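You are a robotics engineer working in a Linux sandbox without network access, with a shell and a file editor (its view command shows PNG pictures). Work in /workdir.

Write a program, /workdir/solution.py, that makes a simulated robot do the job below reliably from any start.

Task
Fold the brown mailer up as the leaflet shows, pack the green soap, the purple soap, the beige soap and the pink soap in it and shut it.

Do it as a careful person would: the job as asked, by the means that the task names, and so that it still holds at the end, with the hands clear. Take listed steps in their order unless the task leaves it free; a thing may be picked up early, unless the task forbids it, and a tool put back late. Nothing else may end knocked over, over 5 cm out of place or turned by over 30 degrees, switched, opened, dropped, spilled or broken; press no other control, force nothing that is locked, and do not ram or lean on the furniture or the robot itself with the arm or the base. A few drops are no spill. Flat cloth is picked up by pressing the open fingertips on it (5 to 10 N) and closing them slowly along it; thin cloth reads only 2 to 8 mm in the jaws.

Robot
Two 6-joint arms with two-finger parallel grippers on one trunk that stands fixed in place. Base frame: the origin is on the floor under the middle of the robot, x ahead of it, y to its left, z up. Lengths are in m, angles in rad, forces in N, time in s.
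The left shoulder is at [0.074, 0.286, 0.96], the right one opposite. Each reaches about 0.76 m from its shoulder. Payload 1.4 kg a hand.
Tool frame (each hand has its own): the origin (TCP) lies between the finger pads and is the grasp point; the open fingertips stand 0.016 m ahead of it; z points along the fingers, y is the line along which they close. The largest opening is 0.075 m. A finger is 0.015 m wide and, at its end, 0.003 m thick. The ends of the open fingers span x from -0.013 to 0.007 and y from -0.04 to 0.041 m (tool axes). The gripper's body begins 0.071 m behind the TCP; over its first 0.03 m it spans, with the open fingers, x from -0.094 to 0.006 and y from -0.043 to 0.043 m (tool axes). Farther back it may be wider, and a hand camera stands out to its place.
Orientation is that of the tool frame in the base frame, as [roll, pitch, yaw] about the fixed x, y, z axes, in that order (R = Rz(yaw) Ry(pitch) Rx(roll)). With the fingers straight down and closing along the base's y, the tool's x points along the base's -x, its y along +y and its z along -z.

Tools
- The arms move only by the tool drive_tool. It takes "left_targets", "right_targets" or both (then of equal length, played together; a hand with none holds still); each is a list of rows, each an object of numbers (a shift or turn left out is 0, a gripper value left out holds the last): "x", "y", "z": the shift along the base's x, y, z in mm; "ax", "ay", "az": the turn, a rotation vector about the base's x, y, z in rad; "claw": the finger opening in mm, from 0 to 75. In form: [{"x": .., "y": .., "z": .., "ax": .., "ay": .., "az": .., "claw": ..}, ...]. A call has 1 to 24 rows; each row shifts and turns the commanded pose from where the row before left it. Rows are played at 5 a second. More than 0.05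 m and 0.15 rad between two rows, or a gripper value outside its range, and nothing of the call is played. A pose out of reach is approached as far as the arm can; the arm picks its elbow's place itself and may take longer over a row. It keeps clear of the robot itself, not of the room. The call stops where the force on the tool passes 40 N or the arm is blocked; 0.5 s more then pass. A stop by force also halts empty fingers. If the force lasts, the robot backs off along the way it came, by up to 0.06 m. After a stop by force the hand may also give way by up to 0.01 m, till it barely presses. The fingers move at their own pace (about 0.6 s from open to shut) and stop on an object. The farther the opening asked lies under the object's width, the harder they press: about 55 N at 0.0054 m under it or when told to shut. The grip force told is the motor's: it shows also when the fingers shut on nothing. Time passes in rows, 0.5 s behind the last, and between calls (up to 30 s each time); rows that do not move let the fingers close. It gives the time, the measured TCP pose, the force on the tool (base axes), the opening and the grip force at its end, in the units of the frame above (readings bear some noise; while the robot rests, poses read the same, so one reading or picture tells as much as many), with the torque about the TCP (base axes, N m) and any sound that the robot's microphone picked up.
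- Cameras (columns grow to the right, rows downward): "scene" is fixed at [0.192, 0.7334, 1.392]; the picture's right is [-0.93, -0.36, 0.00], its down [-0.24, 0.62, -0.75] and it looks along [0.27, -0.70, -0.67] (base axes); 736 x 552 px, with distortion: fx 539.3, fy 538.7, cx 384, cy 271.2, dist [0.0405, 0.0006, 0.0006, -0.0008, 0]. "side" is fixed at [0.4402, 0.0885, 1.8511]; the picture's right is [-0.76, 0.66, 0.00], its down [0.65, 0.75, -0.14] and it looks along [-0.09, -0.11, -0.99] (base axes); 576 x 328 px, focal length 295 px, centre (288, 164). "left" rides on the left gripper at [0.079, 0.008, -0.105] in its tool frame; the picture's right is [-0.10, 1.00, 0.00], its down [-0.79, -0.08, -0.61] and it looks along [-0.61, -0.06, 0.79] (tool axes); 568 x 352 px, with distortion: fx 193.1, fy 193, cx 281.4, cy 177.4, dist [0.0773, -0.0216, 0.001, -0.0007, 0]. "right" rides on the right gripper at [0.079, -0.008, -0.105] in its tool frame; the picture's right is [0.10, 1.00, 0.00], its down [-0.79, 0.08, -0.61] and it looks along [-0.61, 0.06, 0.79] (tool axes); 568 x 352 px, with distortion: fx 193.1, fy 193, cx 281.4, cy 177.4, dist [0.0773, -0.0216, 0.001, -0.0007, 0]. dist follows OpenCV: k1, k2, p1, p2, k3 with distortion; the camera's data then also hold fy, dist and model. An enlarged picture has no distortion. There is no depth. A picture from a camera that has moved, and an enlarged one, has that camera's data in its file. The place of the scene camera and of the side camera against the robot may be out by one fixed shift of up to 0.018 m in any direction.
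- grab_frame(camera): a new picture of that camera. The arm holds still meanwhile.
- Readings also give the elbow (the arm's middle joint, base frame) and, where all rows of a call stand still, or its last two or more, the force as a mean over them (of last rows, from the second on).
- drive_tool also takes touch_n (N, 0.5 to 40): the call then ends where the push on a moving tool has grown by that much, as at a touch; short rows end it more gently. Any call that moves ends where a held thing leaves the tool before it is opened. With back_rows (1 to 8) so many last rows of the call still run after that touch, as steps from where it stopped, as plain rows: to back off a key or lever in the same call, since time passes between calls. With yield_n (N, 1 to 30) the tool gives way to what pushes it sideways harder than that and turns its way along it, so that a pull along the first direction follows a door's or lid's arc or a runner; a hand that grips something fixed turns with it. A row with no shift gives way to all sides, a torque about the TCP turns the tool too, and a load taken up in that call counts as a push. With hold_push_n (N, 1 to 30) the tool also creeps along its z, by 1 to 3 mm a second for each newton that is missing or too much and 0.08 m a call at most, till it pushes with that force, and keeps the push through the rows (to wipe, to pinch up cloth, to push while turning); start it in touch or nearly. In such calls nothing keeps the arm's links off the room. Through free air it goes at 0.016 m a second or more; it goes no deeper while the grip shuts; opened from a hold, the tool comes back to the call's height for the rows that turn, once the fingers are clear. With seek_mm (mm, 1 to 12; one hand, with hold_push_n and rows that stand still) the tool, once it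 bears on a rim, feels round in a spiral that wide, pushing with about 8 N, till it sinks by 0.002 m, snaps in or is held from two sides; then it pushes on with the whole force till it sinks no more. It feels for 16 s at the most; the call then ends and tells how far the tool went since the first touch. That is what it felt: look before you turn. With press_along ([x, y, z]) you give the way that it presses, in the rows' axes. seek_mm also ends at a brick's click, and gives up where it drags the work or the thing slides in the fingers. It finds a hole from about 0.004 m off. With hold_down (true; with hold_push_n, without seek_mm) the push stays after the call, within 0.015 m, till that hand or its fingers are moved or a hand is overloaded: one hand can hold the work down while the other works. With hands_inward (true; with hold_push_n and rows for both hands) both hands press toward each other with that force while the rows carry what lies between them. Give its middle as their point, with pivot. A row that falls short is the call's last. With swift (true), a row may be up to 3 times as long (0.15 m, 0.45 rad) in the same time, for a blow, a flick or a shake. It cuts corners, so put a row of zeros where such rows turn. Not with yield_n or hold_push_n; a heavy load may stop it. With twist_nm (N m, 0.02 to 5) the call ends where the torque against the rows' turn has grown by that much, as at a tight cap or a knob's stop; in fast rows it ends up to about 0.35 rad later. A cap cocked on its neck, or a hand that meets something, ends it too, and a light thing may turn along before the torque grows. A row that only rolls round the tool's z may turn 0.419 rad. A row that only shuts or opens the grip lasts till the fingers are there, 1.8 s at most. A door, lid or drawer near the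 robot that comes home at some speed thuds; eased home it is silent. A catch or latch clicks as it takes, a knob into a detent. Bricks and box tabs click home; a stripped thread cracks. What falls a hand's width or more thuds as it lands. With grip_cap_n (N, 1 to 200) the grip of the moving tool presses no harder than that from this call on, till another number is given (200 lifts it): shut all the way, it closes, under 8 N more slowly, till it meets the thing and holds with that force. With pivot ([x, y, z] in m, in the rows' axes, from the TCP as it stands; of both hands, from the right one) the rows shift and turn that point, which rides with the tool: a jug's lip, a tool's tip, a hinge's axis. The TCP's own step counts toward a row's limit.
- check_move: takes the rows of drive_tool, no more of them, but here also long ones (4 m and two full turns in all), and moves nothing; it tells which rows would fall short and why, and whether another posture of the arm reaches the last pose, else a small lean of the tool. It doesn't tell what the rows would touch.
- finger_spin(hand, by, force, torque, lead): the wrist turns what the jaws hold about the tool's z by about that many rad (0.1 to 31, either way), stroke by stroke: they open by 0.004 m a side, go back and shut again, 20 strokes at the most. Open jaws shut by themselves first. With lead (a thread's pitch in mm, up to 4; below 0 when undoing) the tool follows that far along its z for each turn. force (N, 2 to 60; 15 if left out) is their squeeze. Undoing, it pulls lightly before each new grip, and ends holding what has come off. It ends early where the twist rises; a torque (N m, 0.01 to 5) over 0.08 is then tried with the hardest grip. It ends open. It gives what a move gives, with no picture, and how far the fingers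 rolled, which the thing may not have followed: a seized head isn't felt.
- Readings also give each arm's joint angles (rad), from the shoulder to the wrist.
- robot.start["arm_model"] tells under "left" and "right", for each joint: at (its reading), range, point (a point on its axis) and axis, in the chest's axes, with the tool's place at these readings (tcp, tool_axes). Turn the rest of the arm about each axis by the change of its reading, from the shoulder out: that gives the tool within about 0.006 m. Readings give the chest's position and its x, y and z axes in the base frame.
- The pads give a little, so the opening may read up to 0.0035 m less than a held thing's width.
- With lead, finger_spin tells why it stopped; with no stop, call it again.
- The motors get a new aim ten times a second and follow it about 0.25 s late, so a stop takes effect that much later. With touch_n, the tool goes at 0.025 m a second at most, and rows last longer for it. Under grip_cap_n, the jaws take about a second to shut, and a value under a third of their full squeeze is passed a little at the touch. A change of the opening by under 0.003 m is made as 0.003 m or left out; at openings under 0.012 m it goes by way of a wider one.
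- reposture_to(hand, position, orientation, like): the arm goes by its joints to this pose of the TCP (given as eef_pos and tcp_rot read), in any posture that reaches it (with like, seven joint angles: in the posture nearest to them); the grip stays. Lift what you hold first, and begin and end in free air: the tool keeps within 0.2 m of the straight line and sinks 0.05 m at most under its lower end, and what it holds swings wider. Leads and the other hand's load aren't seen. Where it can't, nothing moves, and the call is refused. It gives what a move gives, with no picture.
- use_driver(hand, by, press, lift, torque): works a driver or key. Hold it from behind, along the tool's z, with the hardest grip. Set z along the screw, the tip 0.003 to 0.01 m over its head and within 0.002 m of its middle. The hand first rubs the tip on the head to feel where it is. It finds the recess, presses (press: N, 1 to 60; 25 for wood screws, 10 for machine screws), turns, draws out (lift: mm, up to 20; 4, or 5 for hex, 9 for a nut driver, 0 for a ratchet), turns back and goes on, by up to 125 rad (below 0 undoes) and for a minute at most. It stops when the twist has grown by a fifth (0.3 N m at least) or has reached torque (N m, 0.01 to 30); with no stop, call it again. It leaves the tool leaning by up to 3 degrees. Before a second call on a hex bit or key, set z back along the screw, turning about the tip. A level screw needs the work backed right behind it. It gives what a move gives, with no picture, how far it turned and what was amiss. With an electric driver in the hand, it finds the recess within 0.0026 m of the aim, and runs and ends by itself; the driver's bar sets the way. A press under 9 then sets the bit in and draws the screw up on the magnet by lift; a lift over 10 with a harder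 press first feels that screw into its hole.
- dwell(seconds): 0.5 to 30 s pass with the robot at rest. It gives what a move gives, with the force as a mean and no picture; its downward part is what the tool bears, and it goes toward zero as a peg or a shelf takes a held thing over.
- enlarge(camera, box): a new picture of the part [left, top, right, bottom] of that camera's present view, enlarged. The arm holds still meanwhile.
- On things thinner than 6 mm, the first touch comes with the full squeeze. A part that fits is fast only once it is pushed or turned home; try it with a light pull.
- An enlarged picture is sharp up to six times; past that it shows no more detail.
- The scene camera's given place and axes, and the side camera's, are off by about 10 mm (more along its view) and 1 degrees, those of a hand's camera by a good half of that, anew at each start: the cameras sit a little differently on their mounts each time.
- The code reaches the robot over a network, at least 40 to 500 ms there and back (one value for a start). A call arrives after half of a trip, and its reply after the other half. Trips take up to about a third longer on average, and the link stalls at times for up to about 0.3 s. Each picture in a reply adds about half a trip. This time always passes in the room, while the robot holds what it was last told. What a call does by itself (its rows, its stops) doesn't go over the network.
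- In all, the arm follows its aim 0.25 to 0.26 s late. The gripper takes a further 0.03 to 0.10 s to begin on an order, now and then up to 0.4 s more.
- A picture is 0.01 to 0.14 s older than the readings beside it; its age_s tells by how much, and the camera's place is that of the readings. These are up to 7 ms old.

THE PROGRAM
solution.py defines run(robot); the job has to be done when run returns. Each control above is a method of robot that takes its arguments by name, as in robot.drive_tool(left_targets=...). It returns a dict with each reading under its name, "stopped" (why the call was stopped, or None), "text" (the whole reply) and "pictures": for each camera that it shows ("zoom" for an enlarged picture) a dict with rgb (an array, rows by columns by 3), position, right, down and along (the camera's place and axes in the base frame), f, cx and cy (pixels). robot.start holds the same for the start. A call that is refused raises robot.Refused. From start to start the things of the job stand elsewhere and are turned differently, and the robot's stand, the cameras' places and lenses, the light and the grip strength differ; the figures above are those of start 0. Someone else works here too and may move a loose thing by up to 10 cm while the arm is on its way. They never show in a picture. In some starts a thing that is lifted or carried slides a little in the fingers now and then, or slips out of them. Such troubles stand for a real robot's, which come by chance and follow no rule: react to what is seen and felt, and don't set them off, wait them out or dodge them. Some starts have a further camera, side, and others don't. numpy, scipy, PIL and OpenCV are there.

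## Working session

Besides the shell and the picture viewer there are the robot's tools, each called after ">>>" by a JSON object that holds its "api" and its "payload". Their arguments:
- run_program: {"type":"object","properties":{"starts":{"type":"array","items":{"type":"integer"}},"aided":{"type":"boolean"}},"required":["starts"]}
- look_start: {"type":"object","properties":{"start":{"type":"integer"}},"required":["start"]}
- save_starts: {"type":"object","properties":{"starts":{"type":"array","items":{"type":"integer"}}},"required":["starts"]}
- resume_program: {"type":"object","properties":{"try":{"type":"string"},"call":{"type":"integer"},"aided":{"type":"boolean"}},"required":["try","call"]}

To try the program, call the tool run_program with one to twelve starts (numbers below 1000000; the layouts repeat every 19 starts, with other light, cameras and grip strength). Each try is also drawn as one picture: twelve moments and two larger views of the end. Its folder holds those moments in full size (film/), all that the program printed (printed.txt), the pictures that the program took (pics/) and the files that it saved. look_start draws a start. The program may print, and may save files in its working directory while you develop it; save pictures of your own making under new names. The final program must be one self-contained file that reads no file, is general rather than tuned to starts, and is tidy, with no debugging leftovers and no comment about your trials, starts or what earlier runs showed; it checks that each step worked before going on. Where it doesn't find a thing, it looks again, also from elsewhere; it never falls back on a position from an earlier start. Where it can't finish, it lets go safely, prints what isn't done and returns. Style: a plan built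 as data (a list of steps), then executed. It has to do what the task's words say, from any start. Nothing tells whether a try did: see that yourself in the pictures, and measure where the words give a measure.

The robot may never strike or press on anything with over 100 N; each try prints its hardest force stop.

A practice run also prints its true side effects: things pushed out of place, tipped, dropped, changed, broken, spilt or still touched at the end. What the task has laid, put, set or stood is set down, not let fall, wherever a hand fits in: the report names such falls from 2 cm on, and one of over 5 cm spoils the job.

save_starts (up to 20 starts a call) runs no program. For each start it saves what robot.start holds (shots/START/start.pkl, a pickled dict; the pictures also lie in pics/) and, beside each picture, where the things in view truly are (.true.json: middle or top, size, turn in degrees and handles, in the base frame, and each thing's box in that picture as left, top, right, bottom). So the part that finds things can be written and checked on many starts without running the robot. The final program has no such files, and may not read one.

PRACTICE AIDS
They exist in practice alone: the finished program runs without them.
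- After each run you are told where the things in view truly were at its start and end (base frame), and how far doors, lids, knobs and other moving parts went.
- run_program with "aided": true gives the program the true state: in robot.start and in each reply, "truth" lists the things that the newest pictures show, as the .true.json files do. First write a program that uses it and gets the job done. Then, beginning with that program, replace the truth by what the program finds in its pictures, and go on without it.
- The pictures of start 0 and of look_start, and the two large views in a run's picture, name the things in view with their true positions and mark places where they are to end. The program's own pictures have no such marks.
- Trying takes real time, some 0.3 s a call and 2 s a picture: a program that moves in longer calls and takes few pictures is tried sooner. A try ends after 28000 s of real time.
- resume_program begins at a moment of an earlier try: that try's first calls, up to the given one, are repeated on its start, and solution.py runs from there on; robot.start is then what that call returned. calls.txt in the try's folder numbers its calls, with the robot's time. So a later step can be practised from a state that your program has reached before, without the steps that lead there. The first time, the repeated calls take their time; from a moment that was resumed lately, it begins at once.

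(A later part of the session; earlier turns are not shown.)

```bash
cd /workdir && cat dev/bench.py
```

```text
# ---------------------------------------------------------------- choosing hands and postures

TURNS = np.array([rot(EZ * way) @ rot(EY * tilt) @ rot(EZ * roll) @ axes(-EZ, -EX)
                  for tilt in np.arange(0, 73, 12) * DEG
                  for way in np.arange(0, 360 if tilt else 1, 22.5) * DEG
                  for roll in np.arange(0, 360, 22.5) * DEG])
SIDE_OF = {"left": 1, "right": -1}
PARKED = {hand: frame(axes([0.25, 0.1 * side, -1], -EX), (0.34, 0.47 * side, 0.96)) for hand, side in SIDE_OF.items()}
LINE_OF_SIGHT, WATCH_OPENING = unit([-0.34, 0, 1]), 70 * MM
VIEWPOINTS = np.array([(0.25, 0.55, -0.8), (0.5, 0.4, -0.75), (0, 0.75, -0.65)])
TRUNK_ROOM = 27 * MM
TIP_MIDDLE = np.array([0.5, 0, 16]) * MM
GRIP_LEAVE, GRIP_OPENING, CARD_GRIP, HOLDING_PUSH = 42 * MM, 16 * MM, 200, 12


def finger_corners(depth):
    """Corners of the shut fingers, at their end and depth behind it, from the middle of their end."""
    return np.array([[x, side * (1.65 * MM + 0.176 * d), -d] for d in (0, depth)
                     for x in (5.5 * MM, -5.5 * MM - 0.92 * d) for side in (1, -1)])


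def finger_reach(turns, way, depth):
    """How far the last stretch of the shut fingers reaches along the way, beyond the middle of their end."""
    return (np.swapaxes(turns @ finger_corners(depth).T, -1, -2) * way[..., None, :]).sum(-1).max(-1)


def finger_slope(turns, way):
    return finger_reach(turns, way, 1) - finger_reach(turns, way, 0)


def touching(turns, point, way, depth=0):
    """Tool poses whose shut fingers end at the point and reach just as far along the way as it lies."""
    return frame(turns, point - turns @ TIP_MIDDLE - way * finger_reach(turns, way, depth)[..., None])


def straddling(across, inward, most, step=5):
    """Turns of a hand that closes along across, with its fingers within an angle of inward."""
    return np.array([rot(across * lean) @ axes(inward, np.cross(across, inward) * flip)
                     for lean in np.arange(-most, most + 1, step) * DEG for flip in (1, -1)])


def without(cloud, points, radius=0.02):
    return cloud[cKDTree(np.reshape(points, (-1, 3))).query(cloud)[0] > radius]


class Stroke(NamedTuple):
    """A motion of one hand that can be made with the hand turned in many ways."""

    course: Callable    # turns -> the key poses, from the one that it waits in, and how well each turn suits
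    turns: np.ndarray
    scenes: list        # for each key pose, the points of the mailer that are to be kept clear of
    openings: list
    about: object = None
    press: float = 0    # how hard the hand bears down
    alone: int = 0      # how many key poses are passed before the other hand comes
    takes: object = NOTHING     # the middle of the loose thing that it picks up


class Job(NamedTuple):
    """Something to be done by the best of several strokes, while the other hand may have a job that holds the mailer."""

    strokes: list
    perform: Callable   # takes the choice
    bends: tuple = ()   # the creases that it may change
    hold: object = None


class Choice(NamedTuple):
    score: float
    arm: Arm
    stroke: Stroke
    turn: np.ndarray

    def poses(self):
        return np.array(self.stroke.course(self.turn)[0])

    def cloud(self, first=0):
        arm, poses, openings = self.arm, self.poses()[first:], self.stroke.openings[first:]
        return arm_cloud(arm, np.array([*poses, arm.placed(arm.strained(arm.solve(poses[-1]), self.stroke.press))]), [*openings, openings[-1]])


class Way(NamedTuple):
    score: float
    job: Job
    work: Choice
    hold: Choice


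class Bench(Driver):
    """Both arms at the table, with what is known of the things on it."""

    def __init__(self, robot):
        super().__init__(robot)
        self.tracker = Tracker(self.arms)
        self.fixed, self.tray, self.edge = NOTHING, None, None
        self.soaps, self.lifted, self.fallen, self.packed = dict.fromkeys(SOAP_TINTS), set(), set(), set()
        self.clicks = dict.fromkeys(SIDES, 0)
        self.squeezed = None    # the side whose rolled wall was last felt between the fingers
        self.swung = set()      # the creases that may have changed since the last survey
        self.shaken = False     # whether something has gone wrong since then
        self.caution = 1        # the share of their usual margins that the hands keep from things
        self.tried = {hand: [] for hand in HANDS}   # the postures in which this step was tried
        self.troubled = []      # where the mailer lay when this step went wrong

    @property
    def things(self):
        """Points on all that is on the table besides the mailer and what is in it."""
        loose = [apply(pose, SOAP_SKIN[::3]) for name, pose in self.soaps.items() if pose is not None and name not in self.packed]
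        if self.tray is not None and all(pose is None for pose in self.soaps.values()):
            loose = [thinned(MAP[self.tray], 10 * MM) + 0.025 * EZ]
        return np.vstack([self.fixed, *loose])

    def sight(self, arm):
        return Sight(arm, self.shoot(arm), self.other(arm))

    def look(self, arm):
        """Check on the mailer with one camera, shortly before that hand touches it."""
        sight = self.sight(arm)
        before = apply(inv(self.tracker.box()) @ arm.pose(), TIP)
        self.tracker.update([sight])
        lost = self.tracker.share < 0.35 and not self.other(arm).holds
        if lost or norm(apply(inv(self.tracker.box()) @ arm.pose(), TIP) - before) > 0.02:
            raise Trouble("the mailer isn't where it was")
        return sight

    def watching(self, target, way, distance):
        """The stroke that holds the hand's camera where it sees the target along this way."""
        cloud = self.mailer_cloud()

        def course(turns):
            rays = turns @ LINE_OF_SIGHT
            pose = frame(turns, target - distance * rays - turns @ MOUNTS["left"][:3, 3])
            room = cKDTree(cloud).query(apply(pose, TIP), distance_upper_bound=0.07)[0]
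            return [pose] * 2, 12 * (rays @ way - 1) + 2 * (turns[..., 0] @ EZ) - 10 * distance + 2 - 9 * (room < 0.06)
        return Stroke(course, TURNS, [cloud] * 2, [WATCH_OPENING] * 2)

    def watch(self, arms, target, way, distance=0.28):
        """Of these arms, take the one that gets there best to where it sees the target; gives that arm."""
        strokes = [self.watching(target, unit(way), distance + more) for more in (0, 0.06)]
        choices = [self.best(arm, strokes, self.body(self.other(arm)) if self.other(arm).holds else NOTHING) for arm in arms if not arm.load]
        choice = max(filter(None, choices), key=lambda choice: choice.score, default=None)
        if choice and norm(choice.poses()[0][:3, 3] - choice.arm.aim[:3, 3]) > 0.02:
            self.travel(choice.arm, choice.poses()[0], WATCH_OPENING)
        return choice.arm if choice else arms[0]

    def watch_mailer(self, arm, way):
        cloud = self.mailer_cloud()
        return self.watch([arm], (cloud.min(0) + cloud.max(0)) / 2, way * [1, -SIDE_OF[arm.hand], 1])

    def make_out(self, arms):
        """Look at the mailer with these hands' cameras, from other sides if it isn't made out."""
        for way, least in zip(VIEWPOINTS, (0.84, 0.8, 0.7)):
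            for arm in sorted(arms, key=lambda arm: norm(arm.aim[:3, 3] - self.tracker.box()[:3, 3])):
                self.watch_mailer(arm, way)
            sights = [self.sight(arm) for arm in arms]
            if self.tracker.update(sights, sorted(self.swung), least):
                return
            if not self.tracker.follow(sights):
                self.swung.update([BASE, *np.nonzero(self.tracker.folds > 10 * DEG)[0]])
            self.tracker.doubt(10 * MM, self.swung, 4 * DEG)
        raise Trouble("the mailer can't be made out")

    def survey(self):
        self.let_go()
        self.make_out(list(self.arms.values()))
        self.swung.clear()
        self.tracker.rivals = []

    def mailer_cloud(self, folds=None):
        return BLANK.cloud(self.tracker.frames(folds))

    def swept(self, stroke):
        """Where the mailer's panels go in a stroke."""
        return np.vstack([NOTHING, without(thinned(np.vstack(stroke.scenes), 4 * MM), self.mailer_cloud(), 8 * MM)])

    def body(self, arm):
        return arm_cloud(arm, np.array([arm.pose(), arm.placed(arm.order)]), arm.opening)

    def roomy(self, arm, stroke, poses, qs, some, clouds, other):
        """Those of some turns in which the stroke stays clear, and how clear. The robot itself goes by where the hands are told to be."""
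        room = np.full(len(some), 2.5)
        for k, (opening, cloud) in enumerate(zip(stroke.openings, clouds)):
            if len(some):
                order = arm.strained(qs[k, some], stroke.press * (k > 0))
                room = np.minimum(room, trunk_gap(apply(chain(arm.hand, order)[0], shape(opening).hull)).min(1) / TRUNK_ROOM)
                room = np.minimum(room, clearance(arm, poses[k, some], opening, cloud) / self.caution)
                if stroke.press and k == len(clouds) - 1:
                    room = np.minimum(room, clearance(arm, arm.placed(order), opening, other, floor=0))
                some, room = some[room >= 1], room[room >= 1]
        return some, room

    def best(self, arm, strokes, other=NOTHING):
        """The best way for this arm to make one of the strokes, clear of all things and the other arm's cloud."""
        found = None
        for stroke in strokes:
            poses, merit = stroke.course(stroke.turns)
            poses = np.array(poses)
            qs = arm.solve(poses)
            free = leeway(qs).min(0)
            score = merit + 2.5 * np.minimum(free, 0.3) - 0.1 * norm(qs[0] - arm.q)
            for q in self.tried[arm.hand]:
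                score -= 0.7 * np.exp(-norm(qs[1] - q) ** 2 / 0.1)
            ranked = [i for i in np.argsort(-score) if free[i] > 0.07 and merit[i] > -5]
            things = without(self.things, stroke.takes, 0.036)
            clouds = [np.vstack([scene, things, NOTHING if k < stroke.alone else other]) for k, scene in enumerate(stroke.scenes)]
            for k in range(0, len(ranked), 64):
                some = np.array(ranked[k:k + 64])
                if found and score[some[0]] + 1.5 < found.score:
                    break
                some, room = self.roomy(arm, stroke, poses, qs, some, clouds, other)
                for i, total in zip(some, score[some] + room - 1):
                    if not found or total > found.score:
                        found = Choice(total, arm, stroke, stroke.turns[i])
        return found

    def way_to(self, arm, goal, opening):
        return route(arm, arm.aim, goal, min(opening, arm.claw), np.vstack([self.mailer_cloud(), self.things]), self.body(self.other(arm)))

    def travel(self, arm, goal, opening):
        """Take the hand to the goal through free air; the other hand makes way if it has to and can, else this one goes round."""
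        other = self.other(arm)
        if not other.holds and clearance(other, other.pose()[None], other.claw, arm_cloud(arm, goal[None], opening), False)[0] < 0.02:
            self.park(other)
        try:
            way = self.way_to(arm, goal, opening)
        except Trouble:
            self.park(arm if other.holds else other)
            way = self.way_to(arm, goal, opening)
        arm.claw, before = min(opening, arm.claw), arm.q
        paces = np.interp(norm(np.array(way)[:, :3, 3] - goal[:3, 3]), (0.015, 0.07), (0.014, 0.03))
        self.move(arm, way + way[-1:], pace=[*paces, 0.03], claws=[arm.claw] * len(way) + [opening])
        arm.learn_lags(before)

    def park(self, arm):
        self.move(arm, self.way_to(arm, PARKED[arm.hand], arm.claw), pace=0.035)

    def clear_for(self, choice):
        """Take the other hand away, if it is idle and near the stroke."""
        other, busy = self.other(choice.arm), np.vstack([choice.cloud(), self.swept(choice.stroke)])
        if not other.holds and clearance(other, other.pose()[None], other.claw, busy, False)[0] < 0.03:
            self.park(other)

    def arrive(self, choice):
        """Bring the hand to where its stroke begins, by what its camera sees there."""
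        arm = choice.arm
        self.travel(arm, choice.poses()[0], choice.stroke.openings[0])
        self.look(arm)
        self.move(arm, choice.poses()[0], settle=1, within=2 * MM)
        arm.lead = np.zeros(3)

    def let_go(self):
        """Take the hands that are at work away from it, the holding one last."""
        for arm in sorted(self.arms.values(), key=lambda arm: arm.holds):
            if arm.lead is not None:
                self.release(arm)

    def ease(self, arm):
        """Let the creases that the hand keeps bent spring back slowly; a sudden start would tip the mailer over."""
        (creases, rests), arm.bent, bent = arm.bent, None, self.tracker.folds.copy()
        grip = inv(self.tracker.frames()[creases[-1]]) @ arm.pose()
        self.tracker.folds[creases] = rests
        self.tracker.doubt(3 * MM, creases)
        poses = [self.tracker.frames(folds)[creases[-1]] @ grip for folds in np.linspace(bent, self.tracker.folds, 6)[1:]]
        self.move(arm, poses, np.outer(np.linspace(0.9, 0.2, 5), arm.force), pace=0.008)

    def release(self, arm):
        """Stop pushing, open the fingers if they hold card, and draw them back."""
        if arm.bent:
            self.ease(arm)
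        self.move(arm, arm.pose())
        if arm.opening > arm.claw + 0.5 * MM and not arm.load:
            self.set_claw(arm, arm.opening + GRIP_OPENING)
        self.leave(arm, backed(arm.aim, GRIP_LEAVE))

    def leave(self, arm, poses, **options):
        self.move(arm, poses, **options)
        arm.lead = arm.anchor = None
        self.tracker.doubt(2 * MM)

    def grasp(self, choice):
        """Close the hand on the card; the light mailer falls in with it."""
        arm = choice.arm
        self.arrive(choice)
        self.move(arm, choice.poses()[1], pace=0.008, settle=1)
        self.set_claw(arm, 0, grip_cap_n=CARD_GRIP)
        self.tracker.doubt(2 * MM)
        if not 0.6 * MM < arm.opening < 3.5 * MM:
            raise Trouble("the fingers missed the card")

    def plan(self, job):
        """The best hand and posture for the job and for its hold, or None."""
        pairs, holds = [], job.hold.strokes if job.hold else []
        for arm in self.arms.values():
            for stroke in job.strokes:
                work = self.best(arm, [stroke])
                hold = work and holds and self.best(self.other(arm), holds, np.vstack([work.cloud(), self.swept(stroke)]))
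                if work and holds and not hold:
                    fingers = shape(0).skin[shape(0).skin[:, 2] > -0.04]
                    hold = self.best(self.other(arm), holds, np.vstack([*apply(work.poses(), fingers), self.swept(stroke)]))
                    work = hold and self.best(arm, [stroke], hold.cloud(hold.stroke.alone))
                if work:
                    pairs.append(Way(work.score + (0.5 * hold.score if hold else 0), job, work, hold))
        return next(filter(self.gets_by, sorted(pairs, key=lambda way: -way.score)), None)

    def gets_by(self, way):
        """Whether the working hand finds a way past the holding one; at full caution it has to be an easy one."""
        arm, stroke = way.work.arm, way.work.stroke
        with contextlib.suppress(Trouble):
            return not way.hold or route(arm, PARKED[arm.hand], way.work.poses()[0], stroke.openings[0],
                                         np.vstack([stroke.scenes[0], self.things]), way.hold.cloud(-1), ROAD_MAPS[:3] if self.caution == 1 else ROAD_MAPS)

    def do(self, way):
        self.swung.update(way.job.bends)
        for choice in filter(None, (way.work, way.hold)):
            self.tried[choice.arm.hand].append(choice.arm.solve(choice.poses()[1]))
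        if way.hold:
            self.swung.update(way.job.hold.bends)
            self.clear_for(way.hold)
            way.job.hold.perform(way.hold)
            way.hold.arm.anchor = apply(way.hold.arm.reading, TIP)
        self.clear_for(way.work)
        way.job.perform(way.work)
```

```bash
cd /workdir && cat dev/plan.py dev/pack.py dev/place.py
```

```text
# ---------------------------------------------------------------- the plan

SQUARE, ASKEW = np.array([0.41, 0.05, -90 * DEG]), np.array([0.42, 0.08, -35 * DEG])
PACKING = np.array([0.42, 0.08, -45 * DEG])


class Step(NamedTuple):
    what: str
    done: Callable      # these two take the packer
    act: Callable
    tries: int = 5
    needed: bool = True


def folding(name, least, station, *jobs, **options):
    """The step that works a crease till it rests at the angle least."""
    return Step(f"folding the {name}", lambda packer: packer.angle(name) >= least,
                lambda packer: packer.fold(station, *(functools.partial(job, packer, name) for job in jobs)), **options)


def raise_handle(packer):
    """The flat blank can only be dragged; a raised wall or ear lets the hands turn it, too."""
    jobs = [(job, name) for name in RIMS for job in (Packer.front_wall if "wall" in name else Packer.back_ear, Packer.pinch)]
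    packer.fold(None, *(functools.partial(job, packer, name) for job, name in jobs))


def creasing(side):
    return Step(f"creasing the top of the {side} wall", lambda packer: packer.angle(f"{side} wall top") + packer.angle(f"{side} inner wall") > 45,
                lambda packer: packer.fold(SQUARE + (0, 0, SIDES[side] * 8 * DEG), lambda: packer.iron(side)), 7)


def rolling(side):
    return Step(f"rolling the {side} wall in", lambda packer: packer.rolled(side),
                lambda packer: packer.fold(SQUARE, lambda: packer.seat(side) or packer.roll(side)), 7)


def packing(name):
    return Step(f"packing the {name}", lambda packer: name in packer.packed, lambda packer: packer.pack(PACKING, name), 12)


PLAN = [
    Step("finding the mailer", lambda packer: packer.tray is not None, Packer.explore, 2),
    Step("raising a panel to hold the blank by", Packer.handles, raise_handle, 12),
    folding("front wall", 81, SQUARE, Packer.front_wall, Packer.pinch, tries=8),
    folding("right back ear", 66, SQUARE, Packer.back_ear, Packer.pinch, tries=8),
    folding("left back ear", 66, SQUARE, Packer.back_ear, Packer.pinch, tries=8),
    folding("back wall", 38, SQUARE, Packer.back_wall, Packer.held_back_wall),
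    folding("right front ear", FRONT_EAR_IN, SQUARE, Packer.front_ear),
    folding("left front ear", FRONT_EAR_IN, SQUARE, Packer.front_ear),
    folding("right outer wall", 35, SQUARE, Packer.outer_wall, tries=7),
    folding("left outer wall", 35, SQUARE, Packer.outer_wall, tries=7),
    folding("front wall", 84.5, SQUARE, Packer.upright, tries=2, needed=False),
    creasing("right"),
    rolling("right"),
    creasing("left"),
    rolling("left"),
    *map(packing, SOAP_TINTS),
    folding("right wing", 78, SQUARE, Packer.wing),
    folding("left wing", 78, SQUARE, Packer.wing),
    folding("tuck flap", 55, SQUARE, Packer.flap),
    folding("lid", 38, ASKEW, Packer.lid),
    folding("lid", 85, None, Packer.tuck),
]


def carry_out(packer, step):
    """Try the step till it is seen to be done; after trouble, let go and look afresh."""
    packer.tried, packer.troubled = {hand: [] for hand in HANDS}, []
    for _ in range(step.tries):
        try:
            packer.recover()
            if step.done(packer):
                return True
            step.act(packer)
        except (Trouble, packer.robot.Refused) as trouble:
            print(f"{step.what}: {trouble}")
            packer.shaken = True
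            packer.troubled.append(packer.tracker.place.copy())
    return not step.needed or not packer.shaken and step.done(packer)


def run(robot):
    packer = Packer(robot)
    undone = list(PLAN)
    while undone and carry_out(packer, undone[0]):
        del undone[0]
    packer.retire()
    print("Not done: " + ", ".join(dict.fromkeys(step.what for step in undone)) if undone else "The mailer is packed and shut.")


# ---------------------------------------------------------------- packing

class Slot(NamedTuple):
    """A soap's place in the mailer, where the fingertips lie on it (mm), and the leans that keep the hand off the lid."""

    place: tuple
    tips: tuple
    leans: tuple


class Shift(NamedTuple):
    """A way to lay a soap anew: the grip's turn, how the soap ends turned from its goal, the grip, and the pose in which it is let go."""

    turn: int
    end: int
    tips: tuple
    leans: range
    laid: np.ndarray


class Load(NamedTuple):
    """A soap in a hand; its poses are turned so that the fingers close along their x."""

    name: str
    turn: float
    held: np.ndarray
    origin: np.ndarray
    goal: np.ndarray    # where it is to lie, if not in the mailer
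    mailer: np.ndarray  # the mailer's place, for which this grip was chosen


SLOTS = dict(zip(SOAP_TINTS, [Slot((x, 26, 11), (0, -11, 0), (39, 42)) for x in (-32, 32)]
                 + [Slot((x, -22, 11), (0, 8, -2), (18, 21, 24, 27, 30, 33)) for x in (-32, 32)]))
SOAP_GRIP, SOAP_ROOM, SOAP_SQUEEZE, SOAP_LET_GO = 20, 14 * MM, 8 * MM, 6 * MM
ON_EDGE = frame(rot(-EX * 90 * DEG), 10 * MM * EZ)
SHIFTS = [Shift(turn, end, (0, 0, -2), range(0, 49, 6), np.eye(4)) for turn in (0, 90, 180, 270) for end in (0, 180)]
TIPPINGS = [Shift(turn, end, (0, -6, 0), leans, frame(rot(-EX * roll * DEG), 5 * MM * EZ)) for turn in (0, 180) for end in (0, 90, 180, 270)
            for leans, roll in ((range(54, 73, 6), 24), (range(120, 145, 6), 156))]
SOAP_VIEWPOINTS = np.array([(0.3, 0, -0.9), (0.4, 0.6, -0.7), (0.4, -0.6, -0.7), (0.75, 0, -0.65)])


def span(turn):
    return np.abs(rot(EZ * turn) @ SOAP)[0]


def spun(pose, turn):
    return shoved(pose, np.r_[0, 0, 0, EZ * turn])


def stands(pose):
    return pose[2, 2] < 0.5


class Packer(Worker):
    """The ways in which the hands find the soaps and put them in the mailer."""

    def inside(self, pose):
        return pose is not None and np.all(np.abs(apply(inv(self.tracker.box()), pose[:3, 3])[:2]) < (0.055, 0.04))

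    def note_soaps(self, sight, name):
        """Take this soap's place from the picture, and those of the others on the tray that aren't known yet."""
        taken = np.vstack([self.fixed[self.fixed[:, 2] > TABLE + 0.03] * [1, 1, 0] + ON_TRAY * EZ,
                           *(apply(self.tracker.box(), np.array(SLOTS[each].place) * MM) for each in self.packed)])
        if not (self.inside(self.soaps[name]) and stands_out(sight, self.soaps[name])):
            self.soaps[name] = find_soap(sight, name, self.soaps[name], taken)
        if self.inside(self.soaps[name]):
            if name in self.lifted:
                self.packed.add(name)
            else:
                self.soaps[name] = None
        for other in (other for other, known in self.soaps.items() if known is None and other not in {name, *self.packed}):
            pose = find_soap(sight, other, None, taken)
            if pose is not None and norm(MAP[self.tray] - pose[:3, 3]).min() < 0.03:
                self.soaps[other] = pose

    def look_for(self, name, way):
        """Look along the way for the soap: where it was last, then on the tray, in the mailer and between the two."""
        box, tray, last = self.tracker.box(), MAP[self.tray].mean(0), self.soaps[name]
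        for target in ([] if last is None else [last[:3, 3]]) + [tray, box[:3, 3], (tray + box[:3, 3]) / 2]:
            walled = norm(target - box[:3, 3]) < 0.07
            sight = self.sight(self.watch(list(self.arms.values()), target, way + walled * (0.3 * box[:3, 1] - EZ), 0.24))
            self.tracker.update([sight])
            self.note_soaps(sight, name)
            if self.soaps[name] is not None:
                return True
        return False

    def seek(self, name):
        """Find the soap, and then the loose ones that aren't known yet, since they have to be kept clear of."""
        if not any(self.look_for(name, way) for way in SOAP_VIEWPOINTS):
            raise Trouble(f"the {name} is nowhere to be seen")
        for way, other in itertools.product(SOAP_VIEWPOINTS[1:], SOAP_TINTS):
            if self.soaps[other] is None and other not in self.packed:
                self.look_for(other, way)
        if name in self.fallen - self.packed:
            self.examine(name)

    def examine(self, name):
        """A soap that has fallen may stand on its long edge; that shows from above, looking along it."""
        (x, y, _), along = self.soaps[name][:3, 3], self.soaps[name][:3, 0]
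        flat = frame(axes(EZ, along), (x, y, ON_TRAY))
        sight = self.sight(self.watch(list(self.arms.values()), flat[:3, 3], 0.3 * np.sign(along[0]) * along - EZ, 0.24))
        self.soaps[name] = max((fit_soap(sight, name, pose, NEARBY) for pose in (flat, flat @ ON_EDGE)), key=lambda fit: fit[2])[0]

    def putting(self, name, goal, held):
        """Tool poses that take the soap, so held, from above its goal down onto it."""
        if goal is None:
            x, y, z = SLOTS[name].place
            way = self.tracker.box() @ frame(p=np.array([(x, -25, 80), (x, y - 6, z + 22), (x, y - 5, z + 4), (x, y, z)]) * MM)
        else:
            way = shifted(goal, np.outer([60, 22, 4, 0], EZ) * MM)
        return [pose @ inv(held) for pose in way]

    def moving(self, name, turn, tips, leans, goal=None, origin=None):
        """The stroke that takes the soap, with the fingertips at this place on it, and sets it down."""
        def course(turns):
            local = frame(turns, np.array(tips) * MM - turns @ TIP)
            taken = spun(self.soaps[name] if origin is None else origin, turn) @ local
            return [shifted(taken, 0.055 * EZ), taken, *self.putting(name, goal, inv(local))], -turns[..., 2, 2]
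        turns = np.array([rot(EX * lean * DEG) @ axes(-EZ, -EY) for lean in leans])
        scenes = [self.mailer_cloud()] * 3 + [NOTHING] * 3
        return Stroke(course, turns, scenes, [span(turn) + SOAP_ROOM] * 2 + [span(turn)] * 4, (name, turn, goal), takes=self.soaps[name][:3, 3])

    def packing(self, name):
        """Pick the soap up, if it lies flat, in a grip that also suits its place in the mailer."""
        return None if stands(self.soaps[name]) else Job([self.moving(name, turn, *SLOTS[name][1:]) for turn in (0, np.pi)], self.take)

    def handy(self, arm, name):
        """Poses in which this arm could take the soap for packing, where it lies or on a free part of the tray; the best come first."""
        others = [pose[:3, 3] for each, pose in self.soaps.items() if pose is not None and each != name] + [NOTHING[0]]
        free, goals = without(MAP[ndimage.binary_erosion(self.tray, iterations=9)] * [1, 1, 0] + ON_TRAY * EZ, others, 0.07), []
        for place in [*free[np.argsort(norm(free - SHOULDER[arm.hand] - 0.39 * EX))[:1]], self.soaps[name][:3, 3]]:
            outward = np.arctan2(*(place - SHOULDER[arm.hand])[1::-1]) - np.pi / 2
            for aside in range(-60, 61, 15):
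                goal = frame(rot(EZ * (outward + aside * DEG)), place)
                if again := self.best(arm, [self.moving(name, 0, *SLOTS[name][1:], goal, goal)]):
                    goals.append((again.score, goal))
        return [goal for _, goal in sorted(goals, key=lambda each: -each[0])]

    def shifting(self, name):
        """Pick the soap up, to lay it flat and handy for the nearer arm or, if that hasn't helped, for the other one."""
        first, second = sorted(self.arms.values(), key=lambda arm: norm(MAP[self.tray].mean(0) - SHOULDER[arm.hand]), reverse=name in self.lifted)
        goals = self.handy(first, name) or self.handy(second, name)
        return Job([self.moving(name, turn * DEG, tips, leans, spun(goal, (turn + end) * DEG) @ laid)
                    for goal in goals[:4] for turn, end, tips, leans, laid in (TIPPINGS if stands(self.soaps[name]) else SHIFTS)], self.take)

    def take(self, work):
        arm, (name, turn, goal) = work.arm, work.stroke.about
        self.travel(arm, work.poses()[0], span(turn) + SOAP_ROOM)
        for _ in range(3):
            self.soaps[name] = fit_soap(self.sight(arm), name, self.soaps[name], NEARBY)[0]
            if self.soaps[name] is None:
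                raise Trouble(f"the {name} isn't where it was")
            off = norm(work.poses()[0][:3, 3] - arm.aim[:3, 3])
            self.move(arm, work.poses()[0], settle=1, within=2 * MM)
            if off < 8 * MM:
                break
        taken, origin, arm.lead = work.poses()[1], spun(self.soaps[name], turn), np.zeros(3)
        self.move(arm, shifted(taken, 0.022 * EZ), pace=0.01, settle=1, within=2 * MM)
        self.move(arm, taken, pace=0.008, settle=1)
        self.probe(arm, f'at soap miss{arm.miss() / MM}')
        for _ in range(2):
            self.set_claw(arm, span(turn) - SOAP_SQUEEZE, grip_cap_n=SOAP_GRIP)
        self.soaps[name] = None
        if abs(arm.opening + MM - span(turn)) > 4 * MM:
            self.set_claw(arm, span(turn) + SOAP_ROOM)
            raise Trouble(f"the fingers missed the {name}")
        arm.load = Load(name, turn, inv(taken) @ origin, origin, goal, self.tracker.place.copy())
        self.lifted.add(name)
        self.leave(arm, shifted(taken, 0.07 * EZ))

    def check_grip(self, arm, way_out):
        name, turn, *_ = arm.load
        if arm.opening < span(turn) - 5 * MM:
            arm.load = None
            self.fallen.add(name)
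            self.move(arm, way_out)
            raise Trouble(f"the {name} has slipped out")

    def put(self, arm):
        """Carry the held soap to its goal and set it down; if it comes to lie on something, draw it off that.
        It goes back where it came from if the mailer has been moved, or if it still doesn't come down at a second try."""
        self.check_grip(arm, arm.aim)
        name, turn, held, origin, goal, mailer = arm.load
        if goal is None and norm((self.tracker.place - mailer) / STRIDE) > 1.5:
            goal = origin
        self.travel(arm, self.putting(name, goal, held)[0], arm.claw)
        if goal is None:
            self.look(arm)
        poses = np.array(self.putting(name, goal, held))
        self.move(arm, poses[0], settle=1, within=2 * MM)
        self.move(arm, poses[1], pace=0.01, settle=2, within=2 * MM)
        self.check_grip(arm, poses[0])
        self.move(arm, poses[2], pace=0.005)
        if arm.miss()[2] > 9 * MM:
            self.move(arm, shifted(poses[1:3], -7 * MM * self.tracker.box()[:3, 1]), pace=0.005)
        self.move(arm, poses[3], -3 * EZ, pace=0.005)
        self.probe(arm, f'put miss{arm.miss() / MM}')
        if arm.miss()[2] > 13 * MM:
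            self.move(arm, poses[1::-1])
            if goal is not None or self.troubled:
                arm.load = arm.load._replace(goal=origin)
            raise Trouble(f"something is in the way of the {name}")
        if arm.miss()[2] > 5 * MM:
            self.move(arm, shifted(arm.aim, arm.miss()[2] * EZ), -3 * EZ)
        arm.load, self.soaps[name] = None, spun(poses[-1] @ held, -turn)
        self.set_claw(arm, span(turn) + SOAP_LET_GO)
        self.move(arm, poses[1::-1])
        self.tracker.doubt(3 * MM)

    def pack(self, station, name):
        """Take the soap a step on its way into the mailer, and see where it lies then.
        One that was let go in the mailer and is seen nowhere lies hidden by its walls."""
        if not any(arm.load for arm in self.arms.values()):
            if self.soaps[name] is None:
                return self.seek(name)
            try:
                self.work(station, lambda: self.packing(name))
            except OutOfReach:
                self.work(None, lambda: self.shifting(name))
        arm = next(arm for arm in self.arms.values() if arm.load)
        self.put(arm)
        if not self.inside(self.soaps[name]):
            self.seek(name)
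        elif not self.look_for(name, SOAP_VIEWPOINTS[0]):
            self.packed.add(name)

    def recover(self):
        if self.shaken and self.tray is not None:
            self.survey()
        self.shaken = False

    def retire(self):
        """Set down what is still held, and take the hands away."""
        for arm in self.arms.values():
            with contextlib.suppress(Trouble, self.robot.Refused):
                self.let_go()
                if arm.load:
                    arm.load = arm.load._replace(goal=arm.load.origin)
                    self.put(arm)
                self.park(arm)


# ---------------------------------------------------------------- where the work is done

OVERVIEWS = [((0.31, 0.2, 1.0), 5), ((0.36, 0.14, 1.03), 20), ((0.3, 0.33, 1.01), 8), ((0.4, 0.25, 1.0), 12)]
STRIDE = np.array([0.02, 0.02, 10 * DEG])
STRIDES = np.argwhere(np.ones((21, 35, 25))) - (10, 17, 12)
CAUTIONS = (1, 0.5)
SLIDING_ROOM, LEAST_INSET, FETCHING, TABLE_FRICTION = 18 * MM, 5 * MM, 2.5, 0.35


class Worker(Folder):
    """Finds the things, and takes the mailer to where the hands can do each job."""

    def overview(self, place, tilt):
        for arm in self.arms.values():
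            goal = frame(rot(-EY * tilt * DEG) @ axes(-EZ, -EX), np.multiply(place, [1, SIDE_OF[arm.hand], 1]))
            self.travel(arm, goal, WATCH_OPENING)
        return [self.sight(arm) for arm in self.arms.values()]

    def calibrate(self):
        """Find where each hand's camera sits, from how it sees the fingers."""
        self.restart()
        for arm in self.arms.values():
            for x, y, z in ((0.4, 0.24, 0.93), (0.34, 0.3, 0.9), (0.35, 0.15, 0.92)):
                self.move(arm, frame(axes(-EZ, -EX), (x, y * SIDE_OF[arm.hand], z)), pace=0.03)
                shots = []
                for opening in (0.075, 0.05, 0.025):
                    self.set_claw(arm, opening)
                    shots.append((self.shoot(arm), arm.opening))
                arm.mount, share = find_mount(MOUNTS[arm.hand], shots)
                if share > 0.6:
                    break
            else:
                raise Trouble(f"the {arm.hand} camera doesn't show its fingers")

    def explore(self):
        """Find the blank, the table's edge in front of it, the leaflet and the tray."""
        self.calibrate()
        for place, tilt in OVERVIEWS:
            near = self.overview(place, tilt)
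            for (_, *self.tracker.place[:]), k in sorted(((find_blank(sight), k) for k, sight in enumerate(near)), reverse=True):
                if self.tracker.update([near[k]]):
                    self.tracker.update([self.sight(self.watch_mailer(near[1 - k].arm, VIEWPOINTS[0]))])
                    far = self.overview((0.47, 0.2, 0.98), 28)
                    tray, self.edge = find_tray(near + far), self.mailer_cloud()[:, 0].min()
                    if tray.any():
                        self.tray, self.fixed = tray, np.vstack([find_leaflet(far, self.edge), rim_of(tray) + 8 * MM * EZ])
                        return
                    break
        raise Trouble("the blank or the tray is nowhere to be seen")

    def inset(self, places):
        """How far the base would lie from the table's edge at these places."""
        return apply(frame(rot(places[:, 2:] * EZ), places), BLANK.outline[0])[..., 0].min(1) - self.edge

    def room_at(self, places):
        """How far the mailer would be from other things, the trunk and the table's edge at these places."""
        motions = frame(rot(places[:, 2:] * EZ), places * [1, 1, 0] + (TABLE + MM) * EZ).astype(np.float32)
        rim = apply(inv(self.tracker.box()), self.mailer_cloud()[:len(BLANK.points):4])
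        gaps = cKDTree(self.things).query(MAP[:, :, None] + np.outer(np.arange(9) * 0.02, EZ), distance_upper_bound=0.1)[0]
        covered = self.tray | (cKDTree(self.fixed[self.fixed[:, 2] > TABLE + 0.01, :2]).query(MAP[..., :2])[0] < 6 * MM)
        gaps[..., 0] = np.minimum(gaps[..., 0], MAP_CELL * (ndimage.distance_transform_edt(~covered) - ndimage.distance_transform_edt(covered)))
        room = self.inset(places) + SLIDING_ROOM - 2 * LEAST_INSET
        for points in apply(motions, rim).swapaxes(0, 1):
            cells = np.clip(np.round((points - MAP[0, 0]) / (MAP_CELL, MAP_CELL, 0.02)), 0, np.array(gaps.shape) - 1).astype(int)
            room = np.minimum.reduce([room, gaps[tuple(cells.T)], trunk_gap(points)])
        return room

    def handles(self):
        """The grips by which the mailer can be carried."""
        if self.angle("front wall") > 60:
            return FRONT_GRIPS
        return [grip for side in SIDES for grip in EAR_GRIPS[side] if self.angle(f"{side} back ear") > 60]

    def sites(self, station):
        """Ways along which the mailer can be slid, to ever less handy places; the empty way leaves it where it is."""
        cells = STRIDES if self.handles() else STRIDES[STRIDES[:, 2] == 0]
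        room, strides = self.room_at(self.tracker.place + cells * STRIDE), norm(cells)
        cells = cells[room >= np.minimum(room[strides == 0] + MM * (strides - 2), SLIDING_ROOM)]
        places, here, tree = self.tracker.place + cells * STRIDE, norm(cells).argmin(), cKDTree(cells)
        far, came = dijkstra(tree.sparse_distance_matrix(tree, 1.8, output_type="coo_matrix"), indices=here, return_predecessors=True)
        cost = 0.2 * far + FETCHING * (far > 0) + (0 if station is None else norm((places - station) / STRIDE))
        troubles = sum(norm((places - place) / STRIDE) < 2 for place in self.troubled)
        cost += 4 * FETCHING * ((self.inset(places) < LEAST_INSET) | (troubles > 1))
        for k in range(41):
            way = [cost.argmin() if k < 40 else here]
            if cost[way[0]] == np.inf:
                return
            cost[(norm(cells - cells[way[0]]) < 1.9) & ((far > 0) | (way[0] == here))] = np.inf
            while way[0] != here:
                way.insert(0, came[way[0]])
            yield places[way[1:]]

    def site_for(self, jobs, station):
        """The way to the handiest place at which one of the jobs can be done, and how the mailer is slid along it or, once there, the job is done."""
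        here = self.tracker.place.copy()
        for self.caution, places in itertools.product(CAUTIONS, self.sites(station)):
            self.tracker.place[:] = [here, *places][-1]
            way = next(filter(None, map(self.plan, filter(None, (make() for make in jobs)))), None)
            self.tracker.place[:] = here
            if way := way and (self.carriage(places) if len(places) else way):
                return places, way
        raise OutOfReach("the hands can't get at it")

    def carrying(self, hold, places):
        """A hold on the mailer that goes on to take it through these places."""
        motions = [on_table(*place) @ inv(self.tracker.box()) for place in places]

        def course(turns):
            poses, merit = hold.course(turns)
            return [*poses, *(motion @ poses[-1] for motion in motions)], merit
        return hold._replace(course=course, scenes=hold.scenes + [NOTHING] * len(places), openings=hold.openings + hold.openings[-1:] * len(places))

    def carriage(self, places):
        """How the mailer is slid along the places, as far as one hand can take it, or None."""
        def perform(work):
            hold.perform(work)
            arm, motions = work.arm, np.array([on_table(*place) for place in places[:count]]) @ inv(self.tracker.box())
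            poses = np.array([arm.aim, *(motions @ arm.aim)])
            drags = TABLE_FRICTION * work.stroke.press * unit(np.diff(apply(poses, TIP), axis=0))
            self.move(arm, poses, arm.force + np.vstack([drags[:1], drags]), settle=3, within=4 * MM)
            self.probe(arm, f'carried miss{arm.miss() / MM}')
            self.tracker.place[:] = places[count - 1] + arm.miss() * [1, 1, 0]
            self.expect(self.tracker.folds, [], 6 * MM)
        for hold in filter(None, (self.handles() and self.grip(self.handles(), 3), self.press(BASE_PRESSES[:3], 9))):
            for count in range(len(places), 0, -1):
                if way := self.plan(Job([self.carrying(stroke, places[:count]) for stroke in hold.strokes], perform, hold.bends)):
                    return way

    def work(self, station, *jobs):
        """Do the first of the jobs that can be done, near the station; the mailer is slid there first."""
        for carried in range(7):
            places, way = self.site_for(jobs, station if carried < 4 else None)
            self.do(way)
            if not len(places):
                return
            self.survey()
        raise Trouble("the mailer doesn't come to where it is wanted")

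    def fold(self, station, *jobs):
        """Do one of the jobs and see what came of it; a mailer that has tipped onto its lid is righted instead."""
        self.work(station, *((self.righting, lambda: self.back_wall("back wall")) if self.tracker.folds[BASE] else jobs))
        self.survey()
```

```bash
cd /workdir && cat dev/final.py dev/redo.py dev/dryall.sh; cat /tmp/t4.py; cat /tmp/pseudo.py; ls runs | tail -30
```

```text
import re,ast,sys,collections
mods='kin cam blank body arm track table bench skills place pack plan'.split()
src=''.join(open(f'/workdir/dev/{m}.py').read() for m in mods)
src=''.join(l for l in src.splitlines(True) if not re.match(r'\s*self\.(probe|note)\(',l))
tree=ast.parse(src)
open('/workdir/solution.py','w').write(src)
used=collections.Counter()
defined=[]
for n in ast.walk(tree):
    if isinstance(n,ast.Name): (defined.append(n.id) if isinstance(n.ctx,ast.Store) else used.update([n.id]))
    elif isinstance(n,ast.Attribute): (defined.append(n.attr) if isinstance(n.ctx,ast.Store) else used.update([n.attr]))
    elif isinstance(n,(ast.FunctionDef,ast.ClassDef)): defined.append(n.name)
    elif isinstance(n,ast.alias): defined.append((n.asname or n.name).split('.')[0])
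print('unused',sorted({d for d in defined if not used[d]}))
for f in ast.walk(tree):
    if isinstance(f,ast.FunctionDef):
        st={n.id for n in ast.walk(f) if isinstance(n,ast.Name) and isinstance(n.ctx,ast.Store)}|{a.arg for a in f.args.args}
        ld={n.id for n in ast.walk(f) if isinstance(n,ast.Name) and isinstance(n.ctx,ast.Load)}
        if st-ld-{'_','self'}: print('local',f.name,st-ld-{'_','self'})
print(len(src.splitlines()),'lines; longest',max(map(len,src.splitlines())))
exec(open('/workdir/dev/fake.py').read())
def sights(run,cs):
    arms={h:Arm.__new__(Arm) for h in HANDS}; S=[]
    for k in cs:
        d=shot(glob.glob(f'/workdir/runs/{run}/c{k:04d}_*.pkl')[0])
        for h in HANDS:
            arms[h].__dict__.update(copy.deepcopy(d['state']['arms'][h]))
            if arms[h].load: arms[h].load=Load(*(arms[h].load+(None,))[:6])
        S.append(Sight(arms[d['hand']],View(d['pic']),arms[OTHER[d['hand']]]))
    tr=Tracker.__new__(Tracker); tr.arms=arms; tr.__dict__.update(copy.deepcopy(d['state']['tracker'])); tr.adopt(tr.state)
    return tr,S,d
def overlay(tr,s,card=False):
    im=(np.dstack([s.card*255]*3) if card else s.view.rgb).astype(np.uint8).copy(); fr=tr.frames()
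    for i,o in enumerate(BLANK.outline):
        p=apply(fr[i],BLANK.rim[BLANK.rim_owner==i]); uv=s.view.project(p,s.camera()); cv2.polylines(im,[np.int32(uv*16)],True,(255,0,0),1,cv2.LINE_AA,4)
    return im
def redo(run,c,swung=None,n=2):
    tr,S,d=sights(run,range(c-n+1,c+1))
    if n>1 and swung is None: swung=pickle.load(open(f'/workdir/runs/{run}/g{c:04d}.pkl','rb'))
    p0=tr.place*[1e3,1e3,1/DEG]; f0=np.round(tr.folds/DEG).astype(int); ok=tr.update(S,swung)
    print(c,p0,f0,'->',ok,f'{tr.share:.2f}',tr.place*[1e3,1e3,1/DEG],np.round(tr.folds/DEG).astype(int)); return tr,S
#!/bin/bash
cd /workdir; export OMP_NUM_THREADS=1 OPENBLAS_NUM_THREADS=1; rm -f /tmp/dry_*.txt
echo "$@" | tr ' ' '\n' | xargs -P2 -I{} sh -c 'timeout 900 python3 dev/dry.py {} > /tmp/dry_{}.txt 2>&1'
for s in "$@"; do cat /tmp/dry_$s.txt; done
exec(open('/workdir/dev/redo.py').read())
import re
rng=np.random.default_rng(0)
n=fp=0; nf=fpf=0; tp=nt=0
for run in sorted(glob.glob('/workdir/runs/08[59]_start*')):
    print("so far",n,nf,fp,nt,tp,flush=True)
    run=run.split('/')[-1]
    for l in open(f'/workdir/runs/{run}/log.txt'):
        m=re.match(r'\s+c(\d+) survey ([\d.]+)',l)
        if not m: continue
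        c,share=int(m[1]),float(m[2])
        if share>0.84 and rng.random()>0.25: continue
        try:
            cs=[k for k in (c-1,c) if glob.glob(f'/workdir/runs/{run}/c{k:04d}_*.pkl')]
            tr,S,d=sights(run,cs)
        except Exception as e: print(run,c,e); continue
        p=tr.place.copy(); moved=tr.follow(S); n+=1; nf+=share<0.84
        if moved:
            m=[t for t in d['truth'] or [] if t['name']=='brown mailer']
            fp+=1; print('MOVED',run,c,share,p*[1e3,1e3,1/DEG],tr.place*[1e3,1e3,1/DEG],m and (m[0]['centre'],m[0]['yaw']),flush=True)
        elif share>0.84:
            a=rng.uniform(0,6.28); tr.place[:]=p+[0.14*np.cos(a),0.14*np.sin(a),rng.uniform(-0.3,0.3)]
            nt+=1; mv=tr.follow(S); tp+=mv and norm((tr.place-p)[:2])<0.04
print('checked',n,'poor',nf,'moved',fp,'| displaced 14 cm',nt,'found',tp)
exec(open('/workdir/dev/redo.py').read())
tr0,S0,d0=sights('088_start26',[19,20])
def pseudo(run,name,opening=0.07,tint=None):
    hand=name.split('_')[1]; pic=json.load(open(f'/workdir/runs/{run}/pics/{name}.json')); pic['rgb']=np.array(Image.open(f'/workdir/runs/{run}/pics/{name}.png').convert('RGB'))
    v=View(pic); a=copy.deepcopy(tr0.arms[hand]); o=copy.deepcopy(tr0.arms[OTHER[hand]])
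    a.errors=ERROR_MEAN.copy(); a.mount=MOUNTS[hand]; a.reads(v.pose@inv(a.told_mount)); a.order=a.q; a.opening=opening; a.card_tint=tint; a.load=None
    o.reads(PARKED[o.hand]); o.order=o.q
    return Sight(a,v,o)
def tint_of(run,hand):
    f=sorted(glob.glob(f'/workdir/runs/{run}/pics/*_{hand}.png'),key=lambda f:int(f.split('/')[-1].split('_')[0]))[4]
    return pseudo(run,f.split('/')[-1][:-4]).card_tint
091_start132
092_start138
092_start139
092_start140
092_start141
092_start142
092_start143
092_start144
092_start145
092_start146
092_start147
092_start149
092_start150
093_start152
093_start153
093_start154
093_start155
093_start156
093_start158
093_start160
093_start162
093_start164
093_start165
093_start167
093_start170
094_start167
095_start152
095_start153
095_start167
095_start170
```

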